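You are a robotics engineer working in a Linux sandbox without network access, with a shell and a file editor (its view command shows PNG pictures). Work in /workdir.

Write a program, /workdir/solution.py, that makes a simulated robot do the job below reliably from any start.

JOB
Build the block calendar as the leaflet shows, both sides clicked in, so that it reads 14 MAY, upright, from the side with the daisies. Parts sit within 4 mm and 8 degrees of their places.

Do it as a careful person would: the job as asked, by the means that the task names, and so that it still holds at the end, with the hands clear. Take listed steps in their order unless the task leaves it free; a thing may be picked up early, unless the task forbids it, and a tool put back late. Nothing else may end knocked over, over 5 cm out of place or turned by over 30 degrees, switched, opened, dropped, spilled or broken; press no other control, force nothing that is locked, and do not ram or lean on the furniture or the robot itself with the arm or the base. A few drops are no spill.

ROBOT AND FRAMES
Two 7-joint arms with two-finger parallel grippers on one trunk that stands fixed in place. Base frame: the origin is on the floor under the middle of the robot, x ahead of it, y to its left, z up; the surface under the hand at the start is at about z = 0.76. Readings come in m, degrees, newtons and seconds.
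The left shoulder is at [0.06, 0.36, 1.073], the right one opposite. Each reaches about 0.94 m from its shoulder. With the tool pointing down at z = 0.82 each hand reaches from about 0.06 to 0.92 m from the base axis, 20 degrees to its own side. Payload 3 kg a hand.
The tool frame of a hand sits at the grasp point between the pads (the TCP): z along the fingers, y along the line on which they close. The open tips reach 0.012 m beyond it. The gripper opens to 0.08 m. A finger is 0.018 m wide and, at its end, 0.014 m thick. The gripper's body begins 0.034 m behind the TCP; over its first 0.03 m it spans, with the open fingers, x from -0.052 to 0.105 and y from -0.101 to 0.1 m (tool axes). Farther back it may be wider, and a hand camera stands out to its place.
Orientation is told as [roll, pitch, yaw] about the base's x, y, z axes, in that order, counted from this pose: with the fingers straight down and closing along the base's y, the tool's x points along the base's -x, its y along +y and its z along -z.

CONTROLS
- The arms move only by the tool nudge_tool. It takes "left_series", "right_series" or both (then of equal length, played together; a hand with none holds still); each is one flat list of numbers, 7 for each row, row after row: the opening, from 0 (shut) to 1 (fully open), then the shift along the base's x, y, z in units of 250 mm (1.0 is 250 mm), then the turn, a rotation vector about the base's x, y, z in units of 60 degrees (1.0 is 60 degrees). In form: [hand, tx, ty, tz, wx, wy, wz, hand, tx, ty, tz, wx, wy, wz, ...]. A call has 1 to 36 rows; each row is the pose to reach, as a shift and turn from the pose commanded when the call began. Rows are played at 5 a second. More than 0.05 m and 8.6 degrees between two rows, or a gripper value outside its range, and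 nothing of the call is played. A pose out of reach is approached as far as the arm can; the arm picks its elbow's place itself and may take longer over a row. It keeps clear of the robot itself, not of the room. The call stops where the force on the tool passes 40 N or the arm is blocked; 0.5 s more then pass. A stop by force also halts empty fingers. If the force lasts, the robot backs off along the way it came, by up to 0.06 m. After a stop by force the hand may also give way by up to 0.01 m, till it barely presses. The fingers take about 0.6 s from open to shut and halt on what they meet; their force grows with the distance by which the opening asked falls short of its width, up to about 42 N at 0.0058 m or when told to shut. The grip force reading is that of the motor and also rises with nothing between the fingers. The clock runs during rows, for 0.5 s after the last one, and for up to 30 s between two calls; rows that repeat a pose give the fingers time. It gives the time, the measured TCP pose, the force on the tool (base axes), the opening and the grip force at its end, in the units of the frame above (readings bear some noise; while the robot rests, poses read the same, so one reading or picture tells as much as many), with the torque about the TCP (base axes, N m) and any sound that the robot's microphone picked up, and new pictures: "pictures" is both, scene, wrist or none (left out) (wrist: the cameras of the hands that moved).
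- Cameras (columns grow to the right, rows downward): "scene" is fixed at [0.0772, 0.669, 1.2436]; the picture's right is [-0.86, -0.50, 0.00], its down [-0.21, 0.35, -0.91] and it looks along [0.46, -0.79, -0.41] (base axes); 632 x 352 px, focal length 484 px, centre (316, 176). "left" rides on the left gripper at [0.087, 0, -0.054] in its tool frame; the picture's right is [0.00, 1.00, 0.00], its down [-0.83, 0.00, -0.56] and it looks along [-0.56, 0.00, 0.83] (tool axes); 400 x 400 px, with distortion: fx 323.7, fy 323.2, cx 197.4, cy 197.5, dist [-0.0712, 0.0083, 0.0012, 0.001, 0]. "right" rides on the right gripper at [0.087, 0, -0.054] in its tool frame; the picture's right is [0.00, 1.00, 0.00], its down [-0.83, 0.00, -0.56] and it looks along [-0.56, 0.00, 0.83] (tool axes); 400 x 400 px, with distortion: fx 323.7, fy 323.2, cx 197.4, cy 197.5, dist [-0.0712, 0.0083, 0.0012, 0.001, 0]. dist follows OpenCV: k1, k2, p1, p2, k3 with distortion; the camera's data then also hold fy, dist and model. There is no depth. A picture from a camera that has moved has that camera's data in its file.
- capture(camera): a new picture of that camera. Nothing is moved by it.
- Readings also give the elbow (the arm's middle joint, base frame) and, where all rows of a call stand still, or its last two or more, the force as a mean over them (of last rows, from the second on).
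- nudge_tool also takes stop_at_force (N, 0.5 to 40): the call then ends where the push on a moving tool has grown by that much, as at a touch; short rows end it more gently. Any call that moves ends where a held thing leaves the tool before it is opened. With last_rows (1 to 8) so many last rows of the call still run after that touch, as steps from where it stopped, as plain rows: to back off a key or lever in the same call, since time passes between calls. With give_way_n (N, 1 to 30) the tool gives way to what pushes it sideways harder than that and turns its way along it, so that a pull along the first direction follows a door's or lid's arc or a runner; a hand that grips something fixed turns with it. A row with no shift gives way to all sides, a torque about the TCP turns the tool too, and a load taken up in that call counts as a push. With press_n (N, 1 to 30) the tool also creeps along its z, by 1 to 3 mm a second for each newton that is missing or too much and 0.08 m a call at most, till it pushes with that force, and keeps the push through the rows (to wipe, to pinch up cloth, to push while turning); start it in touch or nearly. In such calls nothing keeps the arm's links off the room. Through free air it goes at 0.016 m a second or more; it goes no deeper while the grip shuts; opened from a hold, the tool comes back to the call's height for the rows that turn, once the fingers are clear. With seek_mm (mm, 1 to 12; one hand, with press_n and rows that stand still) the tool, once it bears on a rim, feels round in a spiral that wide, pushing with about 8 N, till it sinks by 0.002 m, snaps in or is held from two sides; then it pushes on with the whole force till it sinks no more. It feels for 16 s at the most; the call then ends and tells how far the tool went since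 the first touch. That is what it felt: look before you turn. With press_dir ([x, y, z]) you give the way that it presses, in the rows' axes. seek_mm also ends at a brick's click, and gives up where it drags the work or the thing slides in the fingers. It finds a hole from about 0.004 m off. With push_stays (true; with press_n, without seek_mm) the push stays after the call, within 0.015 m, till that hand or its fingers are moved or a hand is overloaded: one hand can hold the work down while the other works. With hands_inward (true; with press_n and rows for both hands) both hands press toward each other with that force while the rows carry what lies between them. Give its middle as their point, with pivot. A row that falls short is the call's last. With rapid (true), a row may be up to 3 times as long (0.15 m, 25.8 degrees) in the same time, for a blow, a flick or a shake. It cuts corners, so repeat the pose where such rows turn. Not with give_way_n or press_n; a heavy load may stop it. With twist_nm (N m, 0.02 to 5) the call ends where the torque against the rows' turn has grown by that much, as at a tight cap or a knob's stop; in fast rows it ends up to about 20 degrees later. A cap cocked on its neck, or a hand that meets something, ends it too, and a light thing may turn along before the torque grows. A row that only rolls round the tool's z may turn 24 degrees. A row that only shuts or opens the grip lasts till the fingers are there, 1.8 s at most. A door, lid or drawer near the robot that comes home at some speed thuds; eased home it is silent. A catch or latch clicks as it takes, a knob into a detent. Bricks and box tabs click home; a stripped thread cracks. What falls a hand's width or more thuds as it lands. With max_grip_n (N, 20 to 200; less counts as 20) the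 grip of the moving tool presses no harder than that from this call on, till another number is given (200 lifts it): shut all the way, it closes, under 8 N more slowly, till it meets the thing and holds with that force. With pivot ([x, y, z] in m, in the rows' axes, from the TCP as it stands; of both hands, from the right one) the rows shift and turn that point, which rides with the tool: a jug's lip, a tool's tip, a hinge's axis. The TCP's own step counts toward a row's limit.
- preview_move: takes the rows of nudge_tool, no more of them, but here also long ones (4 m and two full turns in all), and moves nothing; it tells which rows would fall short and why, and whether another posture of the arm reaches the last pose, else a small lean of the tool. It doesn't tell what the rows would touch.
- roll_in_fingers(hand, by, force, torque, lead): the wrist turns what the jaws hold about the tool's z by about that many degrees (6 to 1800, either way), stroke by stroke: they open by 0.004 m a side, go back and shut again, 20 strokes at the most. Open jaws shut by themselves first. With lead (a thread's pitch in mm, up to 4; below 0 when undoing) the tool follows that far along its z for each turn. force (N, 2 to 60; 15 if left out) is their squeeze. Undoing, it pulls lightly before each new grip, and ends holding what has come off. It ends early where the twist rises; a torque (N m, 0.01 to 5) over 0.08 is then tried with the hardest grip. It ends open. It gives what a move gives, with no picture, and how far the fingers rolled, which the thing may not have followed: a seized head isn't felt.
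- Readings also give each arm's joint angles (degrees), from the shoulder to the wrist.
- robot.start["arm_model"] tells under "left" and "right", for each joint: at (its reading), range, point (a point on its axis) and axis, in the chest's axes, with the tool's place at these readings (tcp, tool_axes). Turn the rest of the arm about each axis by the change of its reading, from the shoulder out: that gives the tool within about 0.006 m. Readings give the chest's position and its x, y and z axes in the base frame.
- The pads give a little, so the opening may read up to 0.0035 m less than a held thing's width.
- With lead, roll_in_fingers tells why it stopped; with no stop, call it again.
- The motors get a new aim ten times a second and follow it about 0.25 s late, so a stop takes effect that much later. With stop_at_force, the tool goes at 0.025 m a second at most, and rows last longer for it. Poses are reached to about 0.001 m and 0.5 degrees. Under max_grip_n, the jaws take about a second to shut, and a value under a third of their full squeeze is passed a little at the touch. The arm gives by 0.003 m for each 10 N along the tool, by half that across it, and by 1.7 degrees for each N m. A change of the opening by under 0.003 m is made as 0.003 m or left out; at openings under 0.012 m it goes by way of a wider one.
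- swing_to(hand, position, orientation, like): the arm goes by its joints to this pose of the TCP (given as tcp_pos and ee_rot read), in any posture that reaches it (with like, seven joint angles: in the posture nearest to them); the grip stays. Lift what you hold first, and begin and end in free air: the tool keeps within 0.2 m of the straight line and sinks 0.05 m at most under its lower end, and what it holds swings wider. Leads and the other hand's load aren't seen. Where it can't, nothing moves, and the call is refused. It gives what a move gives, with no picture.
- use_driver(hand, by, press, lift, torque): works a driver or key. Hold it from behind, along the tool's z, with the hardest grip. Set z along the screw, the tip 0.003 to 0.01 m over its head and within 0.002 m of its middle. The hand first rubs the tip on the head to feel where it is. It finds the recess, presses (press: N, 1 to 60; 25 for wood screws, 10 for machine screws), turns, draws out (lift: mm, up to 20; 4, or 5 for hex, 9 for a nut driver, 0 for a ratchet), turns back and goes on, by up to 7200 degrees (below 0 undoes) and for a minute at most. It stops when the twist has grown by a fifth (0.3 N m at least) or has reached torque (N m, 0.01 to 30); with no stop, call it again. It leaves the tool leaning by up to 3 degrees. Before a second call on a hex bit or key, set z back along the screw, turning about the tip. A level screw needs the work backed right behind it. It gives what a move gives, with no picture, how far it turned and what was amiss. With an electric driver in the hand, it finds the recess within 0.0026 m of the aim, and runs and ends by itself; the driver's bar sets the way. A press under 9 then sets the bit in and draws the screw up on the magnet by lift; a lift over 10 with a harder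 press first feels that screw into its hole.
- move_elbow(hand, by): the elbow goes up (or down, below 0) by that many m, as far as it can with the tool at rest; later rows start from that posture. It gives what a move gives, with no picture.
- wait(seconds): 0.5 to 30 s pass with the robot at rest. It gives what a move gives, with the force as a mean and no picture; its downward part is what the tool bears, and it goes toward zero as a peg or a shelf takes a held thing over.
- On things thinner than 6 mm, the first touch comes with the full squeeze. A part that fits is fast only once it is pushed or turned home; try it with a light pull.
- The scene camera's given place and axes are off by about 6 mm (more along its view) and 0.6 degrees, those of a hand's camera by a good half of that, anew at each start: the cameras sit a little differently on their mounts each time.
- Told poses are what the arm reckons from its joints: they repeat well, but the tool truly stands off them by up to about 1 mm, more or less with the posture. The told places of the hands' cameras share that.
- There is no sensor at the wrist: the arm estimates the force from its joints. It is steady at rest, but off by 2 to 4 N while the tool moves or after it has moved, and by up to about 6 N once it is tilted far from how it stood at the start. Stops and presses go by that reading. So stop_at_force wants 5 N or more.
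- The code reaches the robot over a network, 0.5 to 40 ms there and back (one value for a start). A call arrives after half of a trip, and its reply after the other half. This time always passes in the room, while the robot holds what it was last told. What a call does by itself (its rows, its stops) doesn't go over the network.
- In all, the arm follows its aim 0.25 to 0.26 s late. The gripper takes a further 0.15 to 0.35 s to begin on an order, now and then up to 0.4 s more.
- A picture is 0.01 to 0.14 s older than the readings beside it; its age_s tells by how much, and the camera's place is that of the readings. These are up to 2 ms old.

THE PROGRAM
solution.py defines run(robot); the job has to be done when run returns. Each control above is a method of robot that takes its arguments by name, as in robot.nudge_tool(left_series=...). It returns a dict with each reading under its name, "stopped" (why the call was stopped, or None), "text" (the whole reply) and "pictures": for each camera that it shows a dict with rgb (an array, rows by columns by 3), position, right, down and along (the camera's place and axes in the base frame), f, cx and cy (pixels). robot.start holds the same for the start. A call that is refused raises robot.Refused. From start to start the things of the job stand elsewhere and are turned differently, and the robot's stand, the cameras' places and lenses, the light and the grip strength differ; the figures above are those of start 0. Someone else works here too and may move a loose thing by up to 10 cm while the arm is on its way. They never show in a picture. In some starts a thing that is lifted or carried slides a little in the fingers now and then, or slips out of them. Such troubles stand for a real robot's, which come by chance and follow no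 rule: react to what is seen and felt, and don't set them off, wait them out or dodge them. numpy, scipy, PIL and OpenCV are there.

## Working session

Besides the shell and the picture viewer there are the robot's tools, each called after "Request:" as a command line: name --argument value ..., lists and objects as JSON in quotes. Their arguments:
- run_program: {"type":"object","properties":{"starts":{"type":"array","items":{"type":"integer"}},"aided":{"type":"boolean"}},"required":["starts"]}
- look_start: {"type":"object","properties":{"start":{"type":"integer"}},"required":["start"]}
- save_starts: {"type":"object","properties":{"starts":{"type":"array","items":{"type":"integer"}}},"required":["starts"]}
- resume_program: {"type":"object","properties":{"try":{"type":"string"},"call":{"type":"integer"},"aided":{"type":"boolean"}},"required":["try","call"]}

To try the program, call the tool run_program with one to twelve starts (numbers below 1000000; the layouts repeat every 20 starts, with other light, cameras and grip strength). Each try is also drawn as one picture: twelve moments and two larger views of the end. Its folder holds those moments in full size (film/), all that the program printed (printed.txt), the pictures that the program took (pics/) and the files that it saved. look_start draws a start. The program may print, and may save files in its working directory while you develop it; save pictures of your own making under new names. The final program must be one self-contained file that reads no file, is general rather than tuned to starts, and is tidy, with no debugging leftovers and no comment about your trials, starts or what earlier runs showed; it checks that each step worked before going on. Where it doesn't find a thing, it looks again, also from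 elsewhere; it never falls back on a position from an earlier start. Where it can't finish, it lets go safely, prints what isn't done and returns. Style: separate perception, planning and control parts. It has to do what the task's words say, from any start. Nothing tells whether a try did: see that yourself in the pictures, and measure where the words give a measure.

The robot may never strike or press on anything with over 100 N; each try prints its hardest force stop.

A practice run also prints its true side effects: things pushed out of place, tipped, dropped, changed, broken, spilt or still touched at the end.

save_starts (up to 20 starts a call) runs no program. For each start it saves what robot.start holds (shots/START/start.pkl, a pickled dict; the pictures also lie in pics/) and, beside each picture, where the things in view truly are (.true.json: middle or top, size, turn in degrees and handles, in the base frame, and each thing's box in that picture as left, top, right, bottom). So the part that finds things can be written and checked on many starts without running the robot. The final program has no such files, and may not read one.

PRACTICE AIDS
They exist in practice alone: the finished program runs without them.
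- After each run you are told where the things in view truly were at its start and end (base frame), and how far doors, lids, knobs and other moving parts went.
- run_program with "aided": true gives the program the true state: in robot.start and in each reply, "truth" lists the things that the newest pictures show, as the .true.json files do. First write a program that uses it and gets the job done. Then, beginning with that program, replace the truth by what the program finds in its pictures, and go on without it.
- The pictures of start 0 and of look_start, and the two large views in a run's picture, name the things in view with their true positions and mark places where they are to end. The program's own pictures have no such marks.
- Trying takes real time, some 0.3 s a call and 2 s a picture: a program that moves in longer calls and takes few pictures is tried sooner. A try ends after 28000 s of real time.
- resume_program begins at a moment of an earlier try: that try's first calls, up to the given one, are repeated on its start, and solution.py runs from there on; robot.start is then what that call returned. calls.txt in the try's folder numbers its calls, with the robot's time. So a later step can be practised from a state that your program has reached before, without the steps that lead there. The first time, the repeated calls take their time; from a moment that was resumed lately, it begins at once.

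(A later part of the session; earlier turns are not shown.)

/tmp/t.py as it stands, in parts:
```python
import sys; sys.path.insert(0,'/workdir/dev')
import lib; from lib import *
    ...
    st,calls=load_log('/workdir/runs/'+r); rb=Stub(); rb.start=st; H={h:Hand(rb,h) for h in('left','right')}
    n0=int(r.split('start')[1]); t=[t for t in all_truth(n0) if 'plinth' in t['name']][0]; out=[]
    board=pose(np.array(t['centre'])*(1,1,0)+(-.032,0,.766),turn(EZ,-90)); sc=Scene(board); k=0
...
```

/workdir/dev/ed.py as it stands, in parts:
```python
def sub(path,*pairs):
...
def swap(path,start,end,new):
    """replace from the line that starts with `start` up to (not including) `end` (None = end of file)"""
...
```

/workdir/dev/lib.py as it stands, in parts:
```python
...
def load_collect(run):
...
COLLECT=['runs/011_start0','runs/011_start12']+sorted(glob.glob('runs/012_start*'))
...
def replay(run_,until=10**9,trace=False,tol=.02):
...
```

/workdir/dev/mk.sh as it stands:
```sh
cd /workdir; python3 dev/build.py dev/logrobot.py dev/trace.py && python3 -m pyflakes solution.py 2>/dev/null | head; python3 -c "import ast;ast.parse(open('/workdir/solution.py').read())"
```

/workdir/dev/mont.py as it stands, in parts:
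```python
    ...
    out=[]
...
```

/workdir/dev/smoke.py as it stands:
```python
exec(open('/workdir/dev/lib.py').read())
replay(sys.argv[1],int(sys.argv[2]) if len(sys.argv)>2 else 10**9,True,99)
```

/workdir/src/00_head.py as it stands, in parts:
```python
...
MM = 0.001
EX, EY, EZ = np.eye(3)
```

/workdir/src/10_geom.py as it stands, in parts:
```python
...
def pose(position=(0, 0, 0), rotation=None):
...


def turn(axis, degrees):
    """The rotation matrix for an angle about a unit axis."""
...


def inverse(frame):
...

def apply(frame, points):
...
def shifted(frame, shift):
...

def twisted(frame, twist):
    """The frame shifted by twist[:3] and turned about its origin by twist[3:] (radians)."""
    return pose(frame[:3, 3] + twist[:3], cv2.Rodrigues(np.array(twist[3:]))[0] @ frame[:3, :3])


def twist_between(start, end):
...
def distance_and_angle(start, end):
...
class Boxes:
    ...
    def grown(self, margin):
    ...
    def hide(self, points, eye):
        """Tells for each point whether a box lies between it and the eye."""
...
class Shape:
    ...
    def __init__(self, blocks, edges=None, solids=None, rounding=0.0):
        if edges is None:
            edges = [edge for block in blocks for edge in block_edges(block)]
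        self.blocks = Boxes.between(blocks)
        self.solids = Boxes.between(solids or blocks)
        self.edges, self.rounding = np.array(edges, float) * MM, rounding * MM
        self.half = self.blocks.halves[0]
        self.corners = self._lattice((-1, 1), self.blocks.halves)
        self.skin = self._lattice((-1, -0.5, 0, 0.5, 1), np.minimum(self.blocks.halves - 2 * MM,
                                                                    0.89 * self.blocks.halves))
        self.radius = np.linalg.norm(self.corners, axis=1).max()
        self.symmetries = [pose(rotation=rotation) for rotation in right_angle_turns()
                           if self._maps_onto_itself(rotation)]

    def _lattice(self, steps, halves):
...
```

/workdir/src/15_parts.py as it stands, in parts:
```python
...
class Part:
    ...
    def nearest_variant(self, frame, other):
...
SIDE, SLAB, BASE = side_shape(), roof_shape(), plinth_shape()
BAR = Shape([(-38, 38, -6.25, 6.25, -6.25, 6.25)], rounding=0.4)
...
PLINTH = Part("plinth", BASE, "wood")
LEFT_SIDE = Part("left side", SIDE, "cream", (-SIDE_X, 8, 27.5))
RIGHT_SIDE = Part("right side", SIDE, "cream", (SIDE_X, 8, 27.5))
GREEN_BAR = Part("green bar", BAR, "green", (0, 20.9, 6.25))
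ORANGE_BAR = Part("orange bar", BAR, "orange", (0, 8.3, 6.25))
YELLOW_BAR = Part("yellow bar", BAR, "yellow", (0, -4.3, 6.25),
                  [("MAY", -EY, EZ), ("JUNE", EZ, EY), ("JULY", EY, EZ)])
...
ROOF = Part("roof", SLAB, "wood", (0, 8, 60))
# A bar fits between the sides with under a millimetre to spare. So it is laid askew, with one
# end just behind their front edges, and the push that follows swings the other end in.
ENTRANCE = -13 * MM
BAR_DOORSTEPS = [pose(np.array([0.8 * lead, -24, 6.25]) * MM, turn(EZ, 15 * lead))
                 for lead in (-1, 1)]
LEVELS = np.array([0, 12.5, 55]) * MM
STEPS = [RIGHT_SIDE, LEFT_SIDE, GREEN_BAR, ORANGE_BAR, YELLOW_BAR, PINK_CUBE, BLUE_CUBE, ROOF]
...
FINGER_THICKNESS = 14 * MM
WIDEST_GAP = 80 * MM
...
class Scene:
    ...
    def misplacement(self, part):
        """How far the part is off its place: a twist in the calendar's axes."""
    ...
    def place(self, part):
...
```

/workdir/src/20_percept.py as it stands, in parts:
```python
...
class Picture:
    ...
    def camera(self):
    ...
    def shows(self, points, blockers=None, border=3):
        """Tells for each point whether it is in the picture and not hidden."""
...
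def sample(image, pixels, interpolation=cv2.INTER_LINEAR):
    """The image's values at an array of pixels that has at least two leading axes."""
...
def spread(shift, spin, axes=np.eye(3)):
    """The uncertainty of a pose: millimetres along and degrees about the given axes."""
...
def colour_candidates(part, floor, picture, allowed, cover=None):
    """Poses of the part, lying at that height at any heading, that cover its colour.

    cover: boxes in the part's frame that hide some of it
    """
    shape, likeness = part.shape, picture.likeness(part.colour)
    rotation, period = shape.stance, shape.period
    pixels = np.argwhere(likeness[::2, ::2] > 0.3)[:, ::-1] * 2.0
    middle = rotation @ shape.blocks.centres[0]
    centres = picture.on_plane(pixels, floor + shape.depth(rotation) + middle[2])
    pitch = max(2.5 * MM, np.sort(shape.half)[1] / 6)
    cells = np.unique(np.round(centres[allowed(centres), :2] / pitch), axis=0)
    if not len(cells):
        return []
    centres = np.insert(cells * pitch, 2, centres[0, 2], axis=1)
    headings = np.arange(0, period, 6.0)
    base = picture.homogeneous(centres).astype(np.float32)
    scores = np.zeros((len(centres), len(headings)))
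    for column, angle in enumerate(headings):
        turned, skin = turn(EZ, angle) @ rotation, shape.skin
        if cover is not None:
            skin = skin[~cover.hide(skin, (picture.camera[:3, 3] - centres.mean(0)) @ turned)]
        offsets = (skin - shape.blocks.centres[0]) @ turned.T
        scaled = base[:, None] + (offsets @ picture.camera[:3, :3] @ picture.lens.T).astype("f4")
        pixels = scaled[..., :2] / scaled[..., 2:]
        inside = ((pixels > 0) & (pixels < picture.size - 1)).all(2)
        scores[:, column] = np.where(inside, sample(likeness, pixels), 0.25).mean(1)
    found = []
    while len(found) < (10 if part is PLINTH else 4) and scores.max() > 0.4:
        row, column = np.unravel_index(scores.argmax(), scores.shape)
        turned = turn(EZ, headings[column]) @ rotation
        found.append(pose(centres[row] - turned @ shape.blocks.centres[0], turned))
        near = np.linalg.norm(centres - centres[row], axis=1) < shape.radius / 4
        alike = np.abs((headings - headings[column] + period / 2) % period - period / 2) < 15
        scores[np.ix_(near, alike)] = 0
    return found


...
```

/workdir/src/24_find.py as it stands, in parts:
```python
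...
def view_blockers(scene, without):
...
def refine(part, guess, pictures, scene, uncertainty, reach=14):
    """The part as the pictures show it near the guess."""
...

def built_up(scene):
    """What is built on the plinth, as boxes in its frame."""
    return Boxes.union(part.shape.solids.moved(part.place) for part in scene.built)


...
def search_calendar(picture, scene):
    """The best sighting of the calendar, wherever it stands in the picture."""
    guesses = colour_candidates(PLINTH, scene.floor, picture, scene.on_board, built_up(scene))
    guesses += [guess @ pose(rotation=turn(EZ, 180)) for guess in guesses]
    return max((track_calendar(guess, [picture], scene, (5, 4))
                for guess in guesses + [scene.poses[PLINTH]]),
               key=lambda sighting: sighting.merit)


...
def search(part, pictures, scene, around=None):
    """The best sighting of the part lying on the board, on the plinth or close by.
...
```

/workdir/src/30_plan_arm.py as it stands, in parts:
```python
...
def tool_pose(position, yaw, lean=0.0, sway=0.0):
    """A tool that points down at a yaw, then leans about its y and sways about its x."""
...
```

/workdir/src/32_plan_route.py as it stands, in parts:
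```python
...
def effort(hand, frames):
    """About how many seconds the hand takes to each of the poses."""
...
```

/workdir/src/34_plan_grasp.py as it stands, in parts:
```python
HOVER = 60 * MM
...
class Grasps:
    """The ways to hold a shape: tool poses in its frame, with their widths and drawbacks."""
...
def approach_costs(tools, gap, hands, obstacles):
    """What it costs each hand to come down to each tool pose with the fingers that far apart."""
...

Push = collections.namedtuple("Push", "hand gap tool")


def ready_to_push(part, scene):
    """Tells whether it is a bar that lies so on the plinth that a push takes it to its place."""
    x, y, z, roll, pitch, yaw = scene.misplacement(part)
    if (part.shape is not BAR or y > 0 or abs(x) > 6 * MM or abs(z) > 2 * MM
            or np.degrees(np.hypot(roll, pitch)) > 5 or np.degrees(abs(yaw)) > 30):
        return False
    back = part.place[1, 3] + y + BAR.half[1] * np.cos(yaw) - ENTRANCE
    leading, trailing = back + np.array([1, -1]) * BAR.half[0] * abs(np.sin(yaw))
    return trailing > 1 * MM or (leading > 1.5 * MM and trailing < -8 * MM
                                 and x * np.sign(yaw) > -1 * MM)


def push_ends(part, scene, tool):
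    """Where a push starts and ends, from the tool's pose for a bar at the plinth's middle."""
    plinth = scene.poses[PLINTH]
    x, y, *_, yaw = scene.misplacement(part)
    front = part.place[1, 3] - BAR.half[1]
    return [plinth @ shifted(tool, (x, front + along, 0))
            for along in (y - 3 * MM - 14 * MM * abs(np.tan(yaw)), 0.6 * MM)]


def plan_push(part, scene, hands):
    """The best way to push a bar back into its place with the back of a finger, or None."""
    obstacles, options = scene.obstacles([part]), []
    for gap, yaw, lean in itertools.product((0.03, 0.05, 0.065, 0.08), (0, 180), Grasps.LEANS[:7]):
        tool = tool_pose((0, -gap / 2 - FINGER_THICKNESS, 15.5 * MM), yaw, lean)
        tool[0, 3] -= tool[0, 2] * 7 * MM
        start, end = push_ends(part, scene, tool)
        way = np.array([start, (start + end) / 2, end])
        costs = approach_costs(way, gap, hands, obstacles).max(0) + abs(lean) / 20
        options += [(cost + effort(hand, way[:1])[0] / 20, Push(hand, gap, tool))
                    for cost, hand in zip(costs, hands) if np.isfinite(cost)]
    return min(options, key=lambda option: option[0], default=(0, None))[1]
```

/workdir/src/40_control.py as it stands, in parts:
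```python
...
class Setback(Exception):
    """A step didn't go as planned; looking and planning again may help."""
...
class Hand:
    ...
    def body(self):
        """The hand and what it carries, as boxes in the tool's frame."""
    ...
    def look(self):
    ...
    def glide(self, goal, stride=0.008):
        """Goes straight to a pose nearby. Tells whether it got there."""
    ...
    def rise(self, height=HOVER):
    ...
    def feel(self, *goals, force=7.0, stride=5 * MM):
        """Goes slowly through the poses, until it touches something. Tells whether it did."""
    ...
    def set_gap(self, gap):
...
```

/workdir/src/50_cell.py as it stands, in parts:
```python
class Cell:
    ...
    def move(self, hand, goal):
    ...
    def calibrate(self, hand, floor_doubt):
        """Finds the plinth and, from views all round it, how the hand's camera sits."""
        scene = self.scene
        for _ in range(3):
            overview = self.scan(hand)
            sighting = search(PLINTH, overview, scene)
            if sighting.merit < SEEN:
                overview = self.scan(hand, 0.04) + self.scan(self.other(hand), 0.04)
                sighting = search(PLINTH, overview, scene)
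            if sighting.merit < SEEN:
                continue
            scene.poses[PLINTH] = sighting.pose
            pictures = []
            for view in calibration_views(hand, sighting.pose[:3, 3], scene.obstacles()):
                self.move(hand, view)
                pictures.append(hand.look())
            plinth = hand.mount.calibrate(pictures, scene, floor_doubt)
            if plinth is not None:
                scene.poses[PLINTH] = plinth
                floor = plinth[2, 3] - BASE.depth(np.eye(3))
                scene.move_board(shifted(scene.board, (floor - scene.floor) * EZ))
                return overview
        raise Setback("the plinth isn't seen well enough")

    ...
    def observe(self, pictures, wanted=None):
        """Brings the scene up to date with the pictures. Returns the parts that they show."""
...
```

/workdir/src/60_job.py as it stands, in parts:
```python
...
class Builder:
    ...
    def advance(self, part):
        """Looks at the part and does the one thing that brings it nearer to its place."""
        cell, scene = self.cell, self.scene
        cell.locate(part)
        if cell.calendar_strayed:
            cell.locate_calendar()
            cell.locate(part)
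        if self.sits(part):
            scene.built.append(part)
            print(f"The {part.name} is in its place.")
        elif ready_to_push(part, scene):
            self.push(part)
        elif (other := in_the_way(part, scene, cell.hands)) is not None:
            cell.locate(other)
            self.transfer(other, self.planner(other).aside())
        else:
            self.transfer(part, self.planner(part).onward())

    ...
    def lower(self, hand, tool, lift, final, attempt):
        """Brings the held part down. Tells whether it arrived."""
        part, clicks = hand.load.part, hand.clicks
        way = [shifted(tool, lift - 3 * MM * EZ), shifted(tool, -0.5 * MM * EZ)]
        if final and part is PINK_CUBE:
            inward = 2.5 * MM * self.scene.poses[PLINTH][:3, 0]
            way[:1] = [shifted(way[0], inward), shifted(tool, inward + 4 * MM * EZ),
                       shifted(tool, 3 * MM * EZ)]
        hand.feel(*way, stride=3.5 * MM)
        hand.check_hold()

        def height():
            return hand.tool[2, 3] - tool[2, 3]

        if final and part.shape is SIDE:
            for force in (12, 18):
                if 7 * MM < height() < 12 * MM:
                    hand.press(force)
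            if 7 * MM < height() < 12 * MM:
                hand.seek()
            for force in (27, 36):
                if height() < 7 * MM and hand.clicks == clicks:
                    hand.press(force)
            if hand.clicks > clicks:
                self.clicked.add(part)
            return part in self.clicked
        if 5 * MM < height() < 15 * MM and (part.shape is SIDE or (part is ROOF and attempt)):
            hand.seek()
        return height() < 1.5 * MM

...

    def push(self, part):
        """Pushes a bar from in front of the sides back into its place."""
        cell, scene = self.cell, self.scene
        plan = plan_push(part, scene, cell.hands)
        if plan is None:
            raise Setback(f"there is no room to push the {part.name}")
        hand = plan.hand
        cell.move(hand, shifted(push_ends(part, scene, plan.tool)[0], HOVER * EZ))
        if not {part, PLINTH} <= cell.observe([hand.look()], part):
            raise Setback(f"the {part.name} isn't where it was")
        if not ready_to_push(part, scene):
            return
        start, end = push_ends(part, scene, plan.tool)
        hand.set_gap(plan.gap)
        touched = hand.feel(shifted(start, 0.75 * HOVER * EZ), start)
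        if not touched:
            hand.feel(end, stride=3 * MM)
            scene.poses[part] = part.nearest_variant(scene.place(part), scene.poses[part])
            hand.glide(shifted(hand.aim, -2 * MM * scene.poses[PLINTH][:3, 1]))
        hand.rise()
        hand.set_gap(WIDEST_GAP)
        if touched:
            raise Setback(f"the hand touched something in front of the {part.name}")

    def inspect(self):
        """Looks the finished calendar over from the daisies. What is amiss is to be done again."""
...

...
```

```bash
cd /workdir; cat > /tmp/e.py <<'E'
exec(open('/workdir/dev/ed.py').read())
sub('10_','''def twisted(frame, twist):''','''def about_face(frame):
    """The frame, given half a turn about the vertical."""
    return pose(frame[:3, 3], turn(EZ, 180) @ frame[:3, :3])


def twisted(frame, twist):''')
sub('20_','rotation, period = shape.stance, shape.period','rotation, period = shape.stance, min(shape.period, 180)','(10 if part is PLINTH else 4)','(6 if part is PLINTH else 4)',
'''        scores[np.ix_(near, alike)] = 0
    return found
''','''        scores[np.ix_(near, alike)] = 0
    return found + [about_face(frame) for frame in found if shape.period > period]
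''')
sub('24_','''    guesses += [guess @ pose(rotation=turn(EZ, 180)) for guess in guesses]
''','','''def built_up(scene):''','''def facing_right(plinth, pictures, scene):
    """The plinth's pose or the opposite one, whichever has the rail where the pictures show it."""
    return max((plinth, about_face(plinth)), key=lambda guess: sum(
        refine(PLINTH, guess, [picture], scene, spread(5, (1, 1, 2)), 24).support
        for picture in pictures))


def built_up(scene):''')
sub('50_','''            plinth = hand.mount.calibrate(''','''            scene.poses[PLINTH] = facing_right(sighting.pose, pictures, scene)
            plinth = hand.mount.calibrate(''')
sub('15_','''# A bar fits between the sides with under a millimetre to spare. So it is laid askew, with one
# end just behind their front edges, and the push that follows swings the other end in.
ENTRANCE = -13 * MM
BAR_DOORSTEPS = [pose(np.array([0.8 * lead, -24, 6.25]) * MM, turn(EZ, 15 * lead))
                 for lead in (-1, 1)]
''','''# A bar fits between the sides with under a millimetre to spare. So it is laid askew, with one
# end just behind their front edges and up against one side; a push swings the other end in.
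ENTRANCE, HALF_WAY_ACROSS = -13 * MM, 38.8 * MM
BAR_DOORSTEPS = [pose(np.array([0, -24, 6.25]) * MM, turn(EZ, angle)) for angle in (-15, 15)]
''')
swap('34_','Push = collections',None,'''Push = collections.namedtuple("Push", "hand gap tool")
Stroke = collections.namedtuple("Stroke", "start length sideways")


class AskewBar:
    """A bar's ends in the calendar's axes, mirrored so that its right end is the one ahead.

    leading, trailing: how far each end's back corner is behind the sides' front edges
    play: how far the leading end is from the side next to it
    """

    def __init__(self, part, frame, scene):
        local = inverse(scene.poses[PLINTH]) @ frame
        yaw = twist_between(part.nearest_variant(part.place, local), local)[5]
        self.lead, self.yaw = (1 if yaw > 0 else -1), abs(yaw)
        self.x, self.y, self.z = local[:3, 3] * (self.lead, 1, 1)
        corners = BAR.half[:2] * [(-1, 1), (1, 1), (1, -1)]
        trailing, back, front = (self.x, self.y) + corners @ turn(EZ, np.degrees(self.yaw))[:2, :2].T
        self.trailing_corner = trailing
        self.leading, self.trailing = back[1] - ENTRANCE, trailing[1] - ENTRANCE
        self.play = HALF_WAY_ACROSS - front[0] + max(ENTRANCE - front[1], 0) * np.tan(self.yaw)


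def next_stroke(part, scene):
    """The push that takes a bar on the plinth toward its place, or None if there is none.

    A bar that would catch on a side is first pushed sideways. The stroke runs along its y.
    """
    plinth, frame = scene.poses[PLINTH], scene.poses[part]
    if part.shape is not BAR or np.degrees(np.hypot(*scene.misplacement(part)[3:5])) > 5:
        return None
    bar = AskewBar(part, frame, scene)
    if (abs(bar.z - BAR.half[2]) > 2 * MM or abs(bar.x) > 12 * MM or np.degrees(bar.yaw) > 40
            or bar.leading < 1.5 * MM or bar.y > part.place[1, 3]):
        return None
    if bar.trailing > 1.5 * MM or bar.play < 1.5 * MM:
        y = bar.y - BAR.half[1] / np.cos(bar.yaw) - 12 * MM * np.tan(bar.yaw) - 3 * MM
        return Stroke(plinth @ pose((bar.lead * bar.x, y, 0)),
                      part.place[1, 3] - BAR.half[1] + 0.6 * MM - y, False)
    x, y = bar.trailing_corner
    start = pose((bar.lead * (x - 3 * MM), min(y - 6 * MM, ENTRANCE - 12 * MM), 0),
                 turn(EZ, -90 * bar.lead))
    slant = max(y - start[1, 3] - 8 * MM, 0) * np.tan(bar.yaw)
    return Stroke(plinth @ start, bar.play + slant + 4.5 * MM, True)


def push_ends(stroke, tool):
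    """The tool's poses at both ends of a stroke, from its pose in the stroke's frame."""
    return [stroke.start @ shifted(tool, along * EY) for along in (0, stroke.length)]


def plan_push(part, scene, hands):
    """The best way to make a bar's next stroke with the back of a finger, or None."""
    stroke = next_stroke(part, scene)
    if stroke is None:
        return None
    obstacles, options = scene.obstacles([part]), []
    for gap, yaw, lean in itertools.product((0.03, 0.05, 0.065, 0.08), (0, 180), Grasps.LEANS[:13]):
        tool = tool_pose((0, -gap / 2 - FINGER_THICKNESS, 15.5 * MM), yaw, lean)
        tool[0, 3] -= tool[0, 2] * 7 * MM
        start, end = push_ends(stroke, tool)
        way = np.array([start, (start + end) / 2, end])
        costs = approach_costs(way, gap, hands, obstacles).max(0) + abs(lean) / 20
        options += [(cost + effort(hand, way[:1])[0] / 20, Push(hand, gap, tool))
                    for cost, hand in zip(costs, hands) if np.isfinite(cost)]
    return min(options, key=lambda option: option[0], default=(0, None))[1]
''')
sub('60_','''        elif ready_to_push(part, scene):
            self.push(part)
''','''        elif (plan := plan_push(part, scene, cell.hands)) is not None:
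            self.push(part, plan)
''','''        hand.feel(*way, stride=3.5 * MM)
''','''        if final and part.shape is BAR:
            bar = AskewBar(part, tool @ hand.load.pose, self.scene)
            across = (bar.play + 1 * MM) * bar.lead * self.scene.poses[PLINTH][:3, 0]
            way[1:] = [shifted(tool, 1.5 * MM * EZ), shifted(tool, across + 1.5 * MM * EZ),
                       shifted(way[1], across)]
        hand.feel(*way, stride=3.5 * MM)
''')
swap('60_','    def push(self','    def inspect','''    def push(self, part, plan):
        """Makes one stroke that takes a bar toward its place."""
        cell, scene, hand = self.cell, self.scene, plan.hand
        planned = next_stroke(part, scene)
        cell.move(hand, shifted(push_ends(planned, plan.tool)[0], HOVER * EZ))
        picture = hand.look()
        if self.contradicts(picture, part):
            raise Setback(f"the {part.name} isn't where it was")
        start, end = push_ends(planned, plan.tool)
        hand.set_gap(plan.gap)
        touched = hand.feel(shifted(start, 0.75 * HOVER * EZ), start)
        if not touched:
            hand.feel(end, force=10, stride=3 * MM)
            hand.glide(shifted(hand.aim, -2 * MM * planned.start[:3, 1]))
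            scene.poses[part] = (
                shifted(scene.poses[part], (planned.length - 4.5 * MM) * planned.start[:3, 1])
                if planned.sideways else part.nearest_variant(scene.place(part), scene.poses[part]))
        hand.rise()
        hand.set_gap(WIDEST_GAP)
        if touched:
            raise Setback(f"the hand touched something beside the {part.name}")

    def contradicts(self, picture, part):
        """Tells whether the picture shows the calendar or the part other than they were seen."""
        cell, scene = self.cell, self.scene
        before = {thing: scene.poses[thing] for thing in (PLINTH, part)}
        cell.observe([picture], part)
        return cell.calendar_strayed or any(
            thing not in scene.poses or distance_and_angle(frame, scene.poses[thing])[0] > 2 * MM
            for thing, frame in before.items())

''')
E
python3 /tmp/e.py; sh dev/mk.sh; sed -i "s/\[t for t in all_truth(n0) if 'plinth' in t\['name'\]\]\[0\]/[t for t in all_truth(n0)+[t for c in calls if isinstance(c[3],dict) for t in c[3].get('truth',[])] if 'plinth' in t['name']][0]/" /tmp/t.py; python3 /tmp/t.py
cat > /tmp/t2.py <<'E'
import sys; sys.path.insert(0,'/workdir/dev')
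import lib; from lib import *
B=replay('/workdir/runs/020_start19',46,tol=10); sc=B.scene; sc.built=[RIGHT_SIDE,LEFT_SIDE]; sc.poses.update({q:sc.place(q) for q in sc.built})
for part,x,y,yaw in ((GREEN_BAR,-6.3,1.1,33.6),(GREEN_BAR,3.3,7,-33.4),(GREEN_BAR,-1,-24,15),(GREEN_BAR,2.6,-24,15),(GREEN_BAR,-2.6,-24,-15),(GREEN_BAR,3,1,33),(GREEN_BAR,0,0,3),(YELLOW_BAR,-2,-11,13)):
    if part is YELLOW_BAR: sc.built+=[GREEN_BAR,ORANGE_BAR]; sc.poses.update({q:sc.place(q) for q in sc.built})
    sc.poses[part]=sc.poses[PLINTH]@pose(np.array([x,y,6.25])*MM,turn(EZ,yaw)); b=AskewBar(part,sc.poses[part],sc); s=next_stroke(part,sc); t=time.time(); p=plan_push(part,sc,B.cell.hands)
    print(x,y,yaw,'lead %.1f trail %.1f play %.1f'%(b.leading*1e3,b.trailing*1e3,b.play*1e3),s and ((inverse(sc.poses[PLINTH])@s.start)[:2,3]*1e3,round(s.length*1e3,1),s.sideways),p and (p.hand.name,p.gap,round(np.degrees(np.arccos(-p.tool[2,2])))),'%.1fs'%(time.time()-t))
E
python3 /tmp/t2.py
```

```text
020_start1 [] m0.95 e4 y-90 | [1, 7] m0.80 e2 y90 | [0, 6] m0.99 e7 y-90
020_start2 [2, 8] m0.97 e7 y-90 | [1, 7] m1.00 e3 y-90 | [] m1.00 e5 y-90
020_start19 [0, 1, 6, 7] m0.84 e6 y-90 | [5, 11] m1.00 e6 y-90 | [] m1.00 e4 y-90
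019_start3 [0, 1, 6, 7] m1.00 e4 y-90 | [0, 1, 6, 7] m1.00 e4 y-90 | [5, 11] m1.00 e3 y-90
018_start4 [2, 8] m1.00 e7 y-90 | [] m1.00 e4 y-90 | [] m1.00 e6 y-90
011_start0 [2, 8] m0.92 e5 y-90
011_start12 [0, 1, 6, 7] m1.00 e5 y-90
012_start1 
012_start11 [1, 7] m0.85 e4 y-90
012_start13 
012_start18 
012_start2 
012_start3 [0, 1, 6, 7] m1.00 e4 y-90
012_start5 
012_start8 
end at 46
-6.3 1.1 33.6 lead 40.3 trail -1.7 play 10.0 (array([-44.41, -25.  ]), np.float64(16.0), True) ('right', 0.03, 22) 0.3s
3.3 7 -33.4 lead 46.1 trail 4.3 play 6.9 (array([  3.3  , -11.399]), np.float64(26.6), False) ('right', 0.08, 0) 0.2s
-1 -24 15 lead 4.9 trail -14.8 play 3.4 (array([-42.323, -33.798]), np.float64(7.9), True) ('left', 0.08, 15) 0.4s
2.6 -24 15 lead 4.9 trail -14.8 play -0.2 (array([  2.6  , -36.686]), np.float64(51.9), False) ('right', 0.08, 0) 0.2s
-2.6 -24 -15 lead 4.9 trail -14.8 play -0.2 (array([ -2.6  , -36.686]), np.float64(51.9), False) ('right', 0.08, 0) 0.3s
3 1 33 lead 39.9 trail -1.5 play 0.5 (array([  3.   , -17.245]), np.float64(32.5), False) ('right', 0.08, 0) 0.2s
0 0 3 lead 21.2 trail 17.3 play 0.5 (array([ 0.   , -9.887]), np.float64(25.1), False) ('right', 0.08, 0) 0.3s
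-2 -11 13 lead 16.6 trail -0.5 play 2.4 (array([-43.432, -25.   ]), np.float64(7.7), True) ('left', 0.05, 22) 0.4s
```

```bash
cd /workdir; cat > dev/v_search.py <<'E'
import sys; sys.path.insert(0,'/workdir/dev')
import lib; from lib import *
tot=collections.Counter(); t0=time.time()
for run in COLLECT:
    H,pics,sc,truth=load_collect('/workdir/'+run); out=[]
    ov=[p for tag,h,p in pics if p.is_overview][:6]
    for part in [PLINTH]+STEPS[2:]:
        if part not in sc.poses: continue
        T=sc.poses[part]
        for p in ov:
            if not p.shows(apply(T,part.shape.corners*.9),view_blockers(sc,[part])).mean()>.8: continue
            s2=copy.copy(sc); s2.poses={k:v for k,v in sc.poses.items() if k.shape is SIDE or (k is PLINTH and part is not PLINTH)}
            s=search(part,[p],s2); d=np.linalg.norm(s.pose[:2,3]-T[:2,3]); a=min(distance_and_angle(s.pose,T@q)[1] for q in part.shape.symmetries)
            ok=s.merit>.5 and d<.02 and a<6; k='ok' if ok else 'flip' if d<.02 and a>170 else 'wrong' if s.merit>.5 else 'miss'
            tot[part.name,k]+=1
print(sorted(tot.items()),'%.0fs'%(time.time()-t0))
E
python3 dev/v_search.py; cp src/20_percept.py /tmp/20.bak
cat > /tmp/e.py <<'E'
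exec(open('/workdir/dev/ed.py').read())
swap('20_','''    scores = np.zeros((len(centres), len(headings)))''','''    found = []''','''
    def share(offsets):
        scaled = base[:, None] + (offsets @ picture.camera[:3, :3] @ picture.lens.T).astype("f4")
        pixels = scaled[..., :2] / scaled[..., 2:]
        inside = ((pixels > 0) & (pixels < picture.size - 1)).all(2)
        return np.where(inside, sample(likeness, pixels), 0.25).mean(1)

    scores = np.zeros((len(centres), len(headings)))
    for column, angle in enumerate(headings):
        turned, skin = turn(EZ, angle) @ rotation, shape.skin
        eye = (picture.camera[:3, 3] - centres.mean(0)) @ turned
        if cover is not None:
            skin = skin[~cover.hide(skin, eye)]
        halo = shape.halo[~shape.blocks.grown(2 * MM).hide(shape.halo, eye)
                          & ~shape.blocks.grown(2 * MM).hide(shape.halo, 2 * shape.halo.mean(0) - eye)]
        covered = share((skin - shape.blocks.centres[0]) @ turned.T)
        spilt = share((halo - shape.blocks.centres[0]) @ turned.T)
        scores[:, column] = np.where(covered > 0.4, 1 + covered - 0.7 * spilt, 0)
''')
sub('20_','scores.max() > 0.4','scores.max() > 0')
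sub('10_','''        self.radius =''','''        self.halo = self._lattice((-1, -0.5, 0, 0.5, 1), self.blocks.halves + 4 * MM)
        self.radius =''')
E
python3 /tmp/e.py;  python3 dev/v_search.py
```

```text
[(('blue cube', 'ok'), 16), (('blue cube', 'wrong'), 1), (('green bar', 'ok'), 19), (('green bar', 'wrong'), 1), (('orange bar', 'miss'), 1), (('orange bar', 'ok'), 15), (('pink cube', 'ok'), 19), (('plinth', 'miss'), 1), (('plinth', 'ok'), 9), (('roof', 'ok'), 12), (('roof', 'wrong'), 4), (('yellow bar', 'miss'), 1), (('yellow bar', 'ok'), 18)] 24s
[(('blue cube', 'ok'), 17), (('green bar', 'ok'), 19), (('green bar', 'wrong'), 1), (('orange bar', 'ok'), 15), (('orange bar', 'wrong'), 1), (('pink cube', 'ok'), 18), (('pink cube', 'wrong'), 1), (('plinth', 'ok'), 10), (('roof', 'ok'), 14), (('roof', 'wrong'), 2), (('yellow bar', 'miss'), 1), (('yellow bar', 'ok'), 18)] 30s
```

```bash
cd /workdir; cat > /tmp/e.py <<'E'
exec(open('/workdir/dev/ed.py').read())
sub('20_','''        halo = shape.halo[~shape.blocks.grown(2 * MM).hide(shape.halo, eye)
                          & ~shape.blocks.grown(2 * MM).hide(shape.halo, 2 * shape.halo.mean(0) - eye)]
''','''        halo = shape.halo[~(body.hide(shape.halo, eye) | body.hide(shape.halo, -eye))]
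''','''    scores = np.zeros((len(centres), len(headings)))
''','''    scores, body = np.zeros((len(centres), len(headings))), shape.blocks.grown(2 * MM)
''','''    """Poses of the part, lying at that height at any heading, that cover its colour.
''','''    """Poses of the part, lying at that height, in which its colour fills it and ends round it.
''')
E
python3 /tmp/e.py; sh dev/mk.sh; python3 dev/smoke.py 020_start19 110 | tail -3
```

```text
Traceback (most recent call last):
  File "/workdir/dev/smoke.py", line 2, in <module>
    replay(sys.argv[1],int(sys.argv[2]) if len(sys.argv)>2 else 10**9,True,99)
    ~~~~~~^^^^^^^^^^^^^^^^^^^^^^^^^^^^^^^^^^^^^^^^^^^^^^^^^^^^^^^^^^^^^^^^^^^^
  File "<string>", line 64, in replay
  File "<string>", line 50, in __init__
  File "<string>", line 8, in load_log
FileNotFoundError: [Errno 2] No such file or directory: '020_start19/log.pkl'
```

Request:
run_program --starts '[1,2,19]' --aided true

```text
start 1: the program ran to its end; ended at 541 s after 286 calls; force stops 0; side effects: none; picture: runs/022_start1/film.png
truly, at the start (base frame, m): green month bar middle [0.644, -0.269, 0.772], turned 107.0 degrees; orange month bar middle [0.774, -0.223, 0.772], turned 69.0 degrees; yellow month bar middle [0.721, -0.116, 0.772], turned -140.0 degrees; pink date cube middle [0.7, 0.287, 0.785], turned -34.0 degrees; blue date cube middle [0.728, 0.118, 0.785], turned 49.0 degrees; calendar roof middle [0.625, 0.014, 0.771], turned -75.0 degrees; calendar side middle [0.765, 0.233, 0.809], turned -90.0 degrees; calendar side middle [0.765, 0.187, 0.809], turned -90.0 degrees; teal work board middle [0.695, 0.01, 0.77], turned -90.0 degrees; calendar plinth middle [0.727, 0.01, 0.78], turned -90.0 degrees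; long marker cap middle [0.921, 0.332, 0.775], turned 83.0 degrees; box lid middle [0.92, -0.36, 0.857], turned -90.0 degrees; lemon print bag clip lever middle [0.927, 0.432, 0.781], turned to -0.0 degrees (shut 0.0, open 20.0); lilac crystal pen middle [0.955, 0.348, 0.774], turned 85.0 degrees; lemon print bag clip middle [0.93, 0.433, 0.775], turned -69.0 degrees
truly, at the end (base frame, m): yellow month bar middle [0.727, 0.007, 0.788], turned -89.0 degrees; pink date cube middle [0.74, 0.028, 0.813], turned -89.0 degrees; blue date cube middle [0.74, -0.01, 0.813], turned -89.0 degrees; calendar roof middle [0.738, 0.009, 0.842], turned -89.0 degrees; calendar side middle [0.738, 0.051, 0.811], turned -89.0 degrees; calendar side middle [0.74, -0.035, 0.811], turned -89.0 degrees
truly, parts that move: lemon print bag clip lever turns from 0 (shut) to 20 (open) degrees: -0 at the start, -0 to -0 on the way, -0 at the end; top right drawer cabinet drawer slides from 0 (shut) to 315 (open) mm: 0 at the start, 0 to 0 on the way, 0 at the end; embosser lever turns from -22 (shut) to 2 (open) degrees: -22 at the start, -22 to -22 on the way, -22 at the end; second right drawer cabinet drawer slides from 0 (shut) to 315 (open) mm: 0 at the start, 0 to 0 on the way, 0 at the end; grey floral bag clip lever turns from 0 (shut) to 20 (open) degrees: -0 at the start, -0 to -0 on the way, -0 at the end
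[170] Trying again: the orange bar isn't where it was.
[285] The calendar is built and reads 14 MAY.

start 2: the program ran to its end; ended at 561 s after 299 calls; force stops 0; side effects: none; picture: runs/022_start2/film.png
truly, at the start (base frame, m): green month bar middle [0.749, -0.284, 0.772], turned 83.0 degrees; orange month bar middle [0.573, -0.041, 0.772], turned -29.0 degrees; yellow month bar middle [0.572, -0.196, 0.772], turned 115.0 degrees; pink date cube middle [0.632, -0.149, 0.785], turned 95.0 degrees; blue date cube middle [0.596, 0.227, 0.785], turned -105.0 degrees; calendar roof middle [0.581, -0.336, 0.771], turned -2.0 degrees; calendar side middle [0.715, 0.183, 0.809], turned -90.0 degrees; calendar side middle [0.715, 0.137, 0.809], turned -90.0 degrees; teal work board middle [0.645, -0.04, 0.77], turned -90.0 degrees; calendar plinth middle [0.677, -0.04, 0.78], turned -90.0 degrees; long marker cap middle [0.871, 0.282, 0.775], turned 83.0 degrees; lemon print bag clip lever middle [0.878, 0.382, 0.781], turned to -0.0 degrees (shut 0.0, open 20.0); lilac crystal pen middle [0.905, 0.298, 0.774], turned 85.0 degrees; lemon print bag clip middle [0.88, 0.383, 0.775], turned -69.0 degrees; white pencil middle [0.925, 0.287, 0.774], turned 83.0 degrees; grey floral bag clip lever middle [0.87, 0.418, 0.781], turned to -0.0 degrees (shut 0.0, open 20.0)
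truly, at the end (base frame, m): yellow month bar middle [0.675, -0.043, 0.788], turned -89.0 degrees; pink date cube middle [0.686, -0.023, 0.813], turned -89.0 degrees; blue date cube middle [0.687, -0.061, 0.813], turned -89.0 degrees; calendar roof middle [0.687, -0.043, 0.842], turned -90.0 degrees; calendar side middle [0.687, 0.0, 0.811], turned -89.0 degrees; calendar side middle [0.687, -0.085, 0.811], turned -89.0 degrees
truly, parts that move: lemon print bag clip lever turns from 0 (shut) to 20 (open) degrees: -0 at the start, -0 to -0 on the way, -0 at the end; grey floral bag clip lever turns from 0 (shut) to 20 (open) degrees: -0 at the start, -0 to -0 on the way, -0 at the end; top right drawer cabinet drawer slides from 0 (shut) to 315 (open) mm: 0 at the start, 0 to 0 on the way, 0 at the end; second right drawer cabinet drawer slides from 0 (shut) to 315 (open) mm: 0 at the start, 0 to 0 on the way, 0 at the end; embosser lever turns from -22 (shut) to 2 (open) degrees: -22 at the start, -22 to -22 on the way, -22 at the end; biscuit clip lever turns from 0 (shut) to 16 (open) degrees: -0 at the start, -0 to -0 on the way, -0 at the end
[260] Trying again: the roof slipped out of the fingers.
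[272] Trying again: the roof slipped out of the fingers.
[298] The calendar is built and reads 14 MAY.

start 19: the program crashed; ended at 473 s after 258 calls; force stops 0; side effects: none; picture: runs/022_start19/film.png
truly, at the start (base frame, m): green month bar middle [0.638, -0.077, 0.772], turned -113.0 degrees; orange month bar middle [0.696, -0.249, 0.772], turned -83.0 degrees; yellow month bar middle [0.568, 0.11, 0.772], turned 10.0 degrees; pink date cube middle [0.543, 0.192, 0.785], turned -83.0 degrees; blue date cube middle [0.697, 0.335, 0.785], turned -55.0 degrees; calendar roof middle [0.57, 0.01, 0.771], turned -90.0 degrees; calendar side middle [0.715, 0.283, 0.809], turned -90.0 degrees; calendar side middle [0.715, 0.237, 0.809], turned -90.0 degrees; calendar plinth middle [0.677, 0.06, 0.78], turned -90.0 degrees; teal work board middle [0.645, 0.06, 0.77], turned -90.0 degrees
truly, at the end (base frame, m): green month bar middle [0.699, 0.061, 0.788], turned -90.0 degrees; orange month bar middle [0.686, 0.061, 0.788], turned -90.0 degrees; yellow month bar middle [0.671, 0.061, 0.788], turned -89.0 degrees; pink date cube middle [0.686, 0.081, 0.813], turned -90.0 degrees; blue date cube middle [0.697, 0.335, 0.785], turned -55.0 degrees; calendar roof middle [0.57, 0.01, 0.771], turned -90.0 degrees; calendar side middle [0.686, 0.104, 0.811], turned -90.0 degrees; calendar side middle [0.686, 0.018, 0.811], turned -90.0 degrees; teal work board middle [0.645, 0.06, 0.77], turned -90.0 degrees; calendar plinth middle [0.678, 0.061, 0.78], turned -90.0 degrees; calendar leaflet middle [0.876, 0.059, 0.893], turned -90.0 degrees; floral pocket mirror middle [0.841, 0.605, 0.765], turned -130.0 degrees; woven basket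 middle [0.983, 0.444, 0.809], turned -90.0 degrees
truly, parts that move: top right drawer cabinet drawer slides from 0 (shut) to 315 (open) mm: 0 at the start, 0 to 0 on the way, 0 at the end; embosser lever turns from -22 (shut) to 2 (open) degrees: -22 at the start, -22 to -22 on the way, -22 at the end; biscuit clip lever turns from 0 (shut) to 16 (open) degrees: -0 at the start, -0 to -0 on the way, -0 at the end; floral notebook cover turns from 0 (shut) to 185 (open) degrees: -0 at the start, -0 to -0 on the way, -0 at the end
[231] Trying again: the pink cube slipped out of the fingers.
Traceback (most recent call last):
  File "solution.py", line 2278, in run
    _run(robot)
    ~~~~^^^^^^^
  File "solution.py", line 2187, in run
    builder.build()
    ~~~~~~~~~~~~~^^
  File "solution.py", line 1917, in build
    self.advance(part)
    ~~~~~~~~~~~~^^^^^^
  File "solution.py", line 1936, in advance
    cell.locate(part)
    ~~~~~~~~~~~^^^^^^
  File "solution.py", line 1838, in locate
    if part not in self.observe([picture], part):
                   ~~~~~~~~~~~~^^^^^^^^^^^^^^^^^
  File "solution.py", line 2265, in observe
    def observe(c,pics,wanted=None): g['WANTED']=wanted; return oldo(c,pics,wanted)
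                                                                ~~~~^^^^^^^^^^^^^^^
  File "solution.py", line 1794, in observe
    if self._follow(part, pictures, part is wanted):
       ~~~~~~~~~~~~^^^^^^^^^^^^^^^^^^^^^^^^^^^^^^^^
  File "solution.py", line 1803, in _follow
    found = search(part, pictures, scene, None if wanted else known)
  File "solution.py", line 2246, in new
    r=old(*a,**k); s=show(r,*a,**k)
  File "solution.py", line 1007, in search
    for guess in colour_candidates(part, floor, picture, allowed):
                 ~~~~~~~~~~~~~~~~~^^^^^^^^^^^^^^^^^^^^^^^^^^^^^^^
  File "solution.py", line 740, in colour_candidates
    spilt = share((halo - shape.blocks.centres[0]) @ turned.T)
  File "solution.py", line 730, in share
    return np.where(inside, sample(likeness, pixels), 0.25).mean(1)
                            ~~~~~~^^^^^^^^^^^^^^^^^^
  File "solution.py", line 539, in sample
    values = cv2.remap(image, grid, None, interpolation, borderMode=cv2.BORDER_REPLICATE)
cv2.error: OpenCV(4.12.0) /io/opencv/modules/imgproc/src/imgwarp.cpp:1703: error: (-215:Assertion failed) !_map1.empty() in function 'remap'
```

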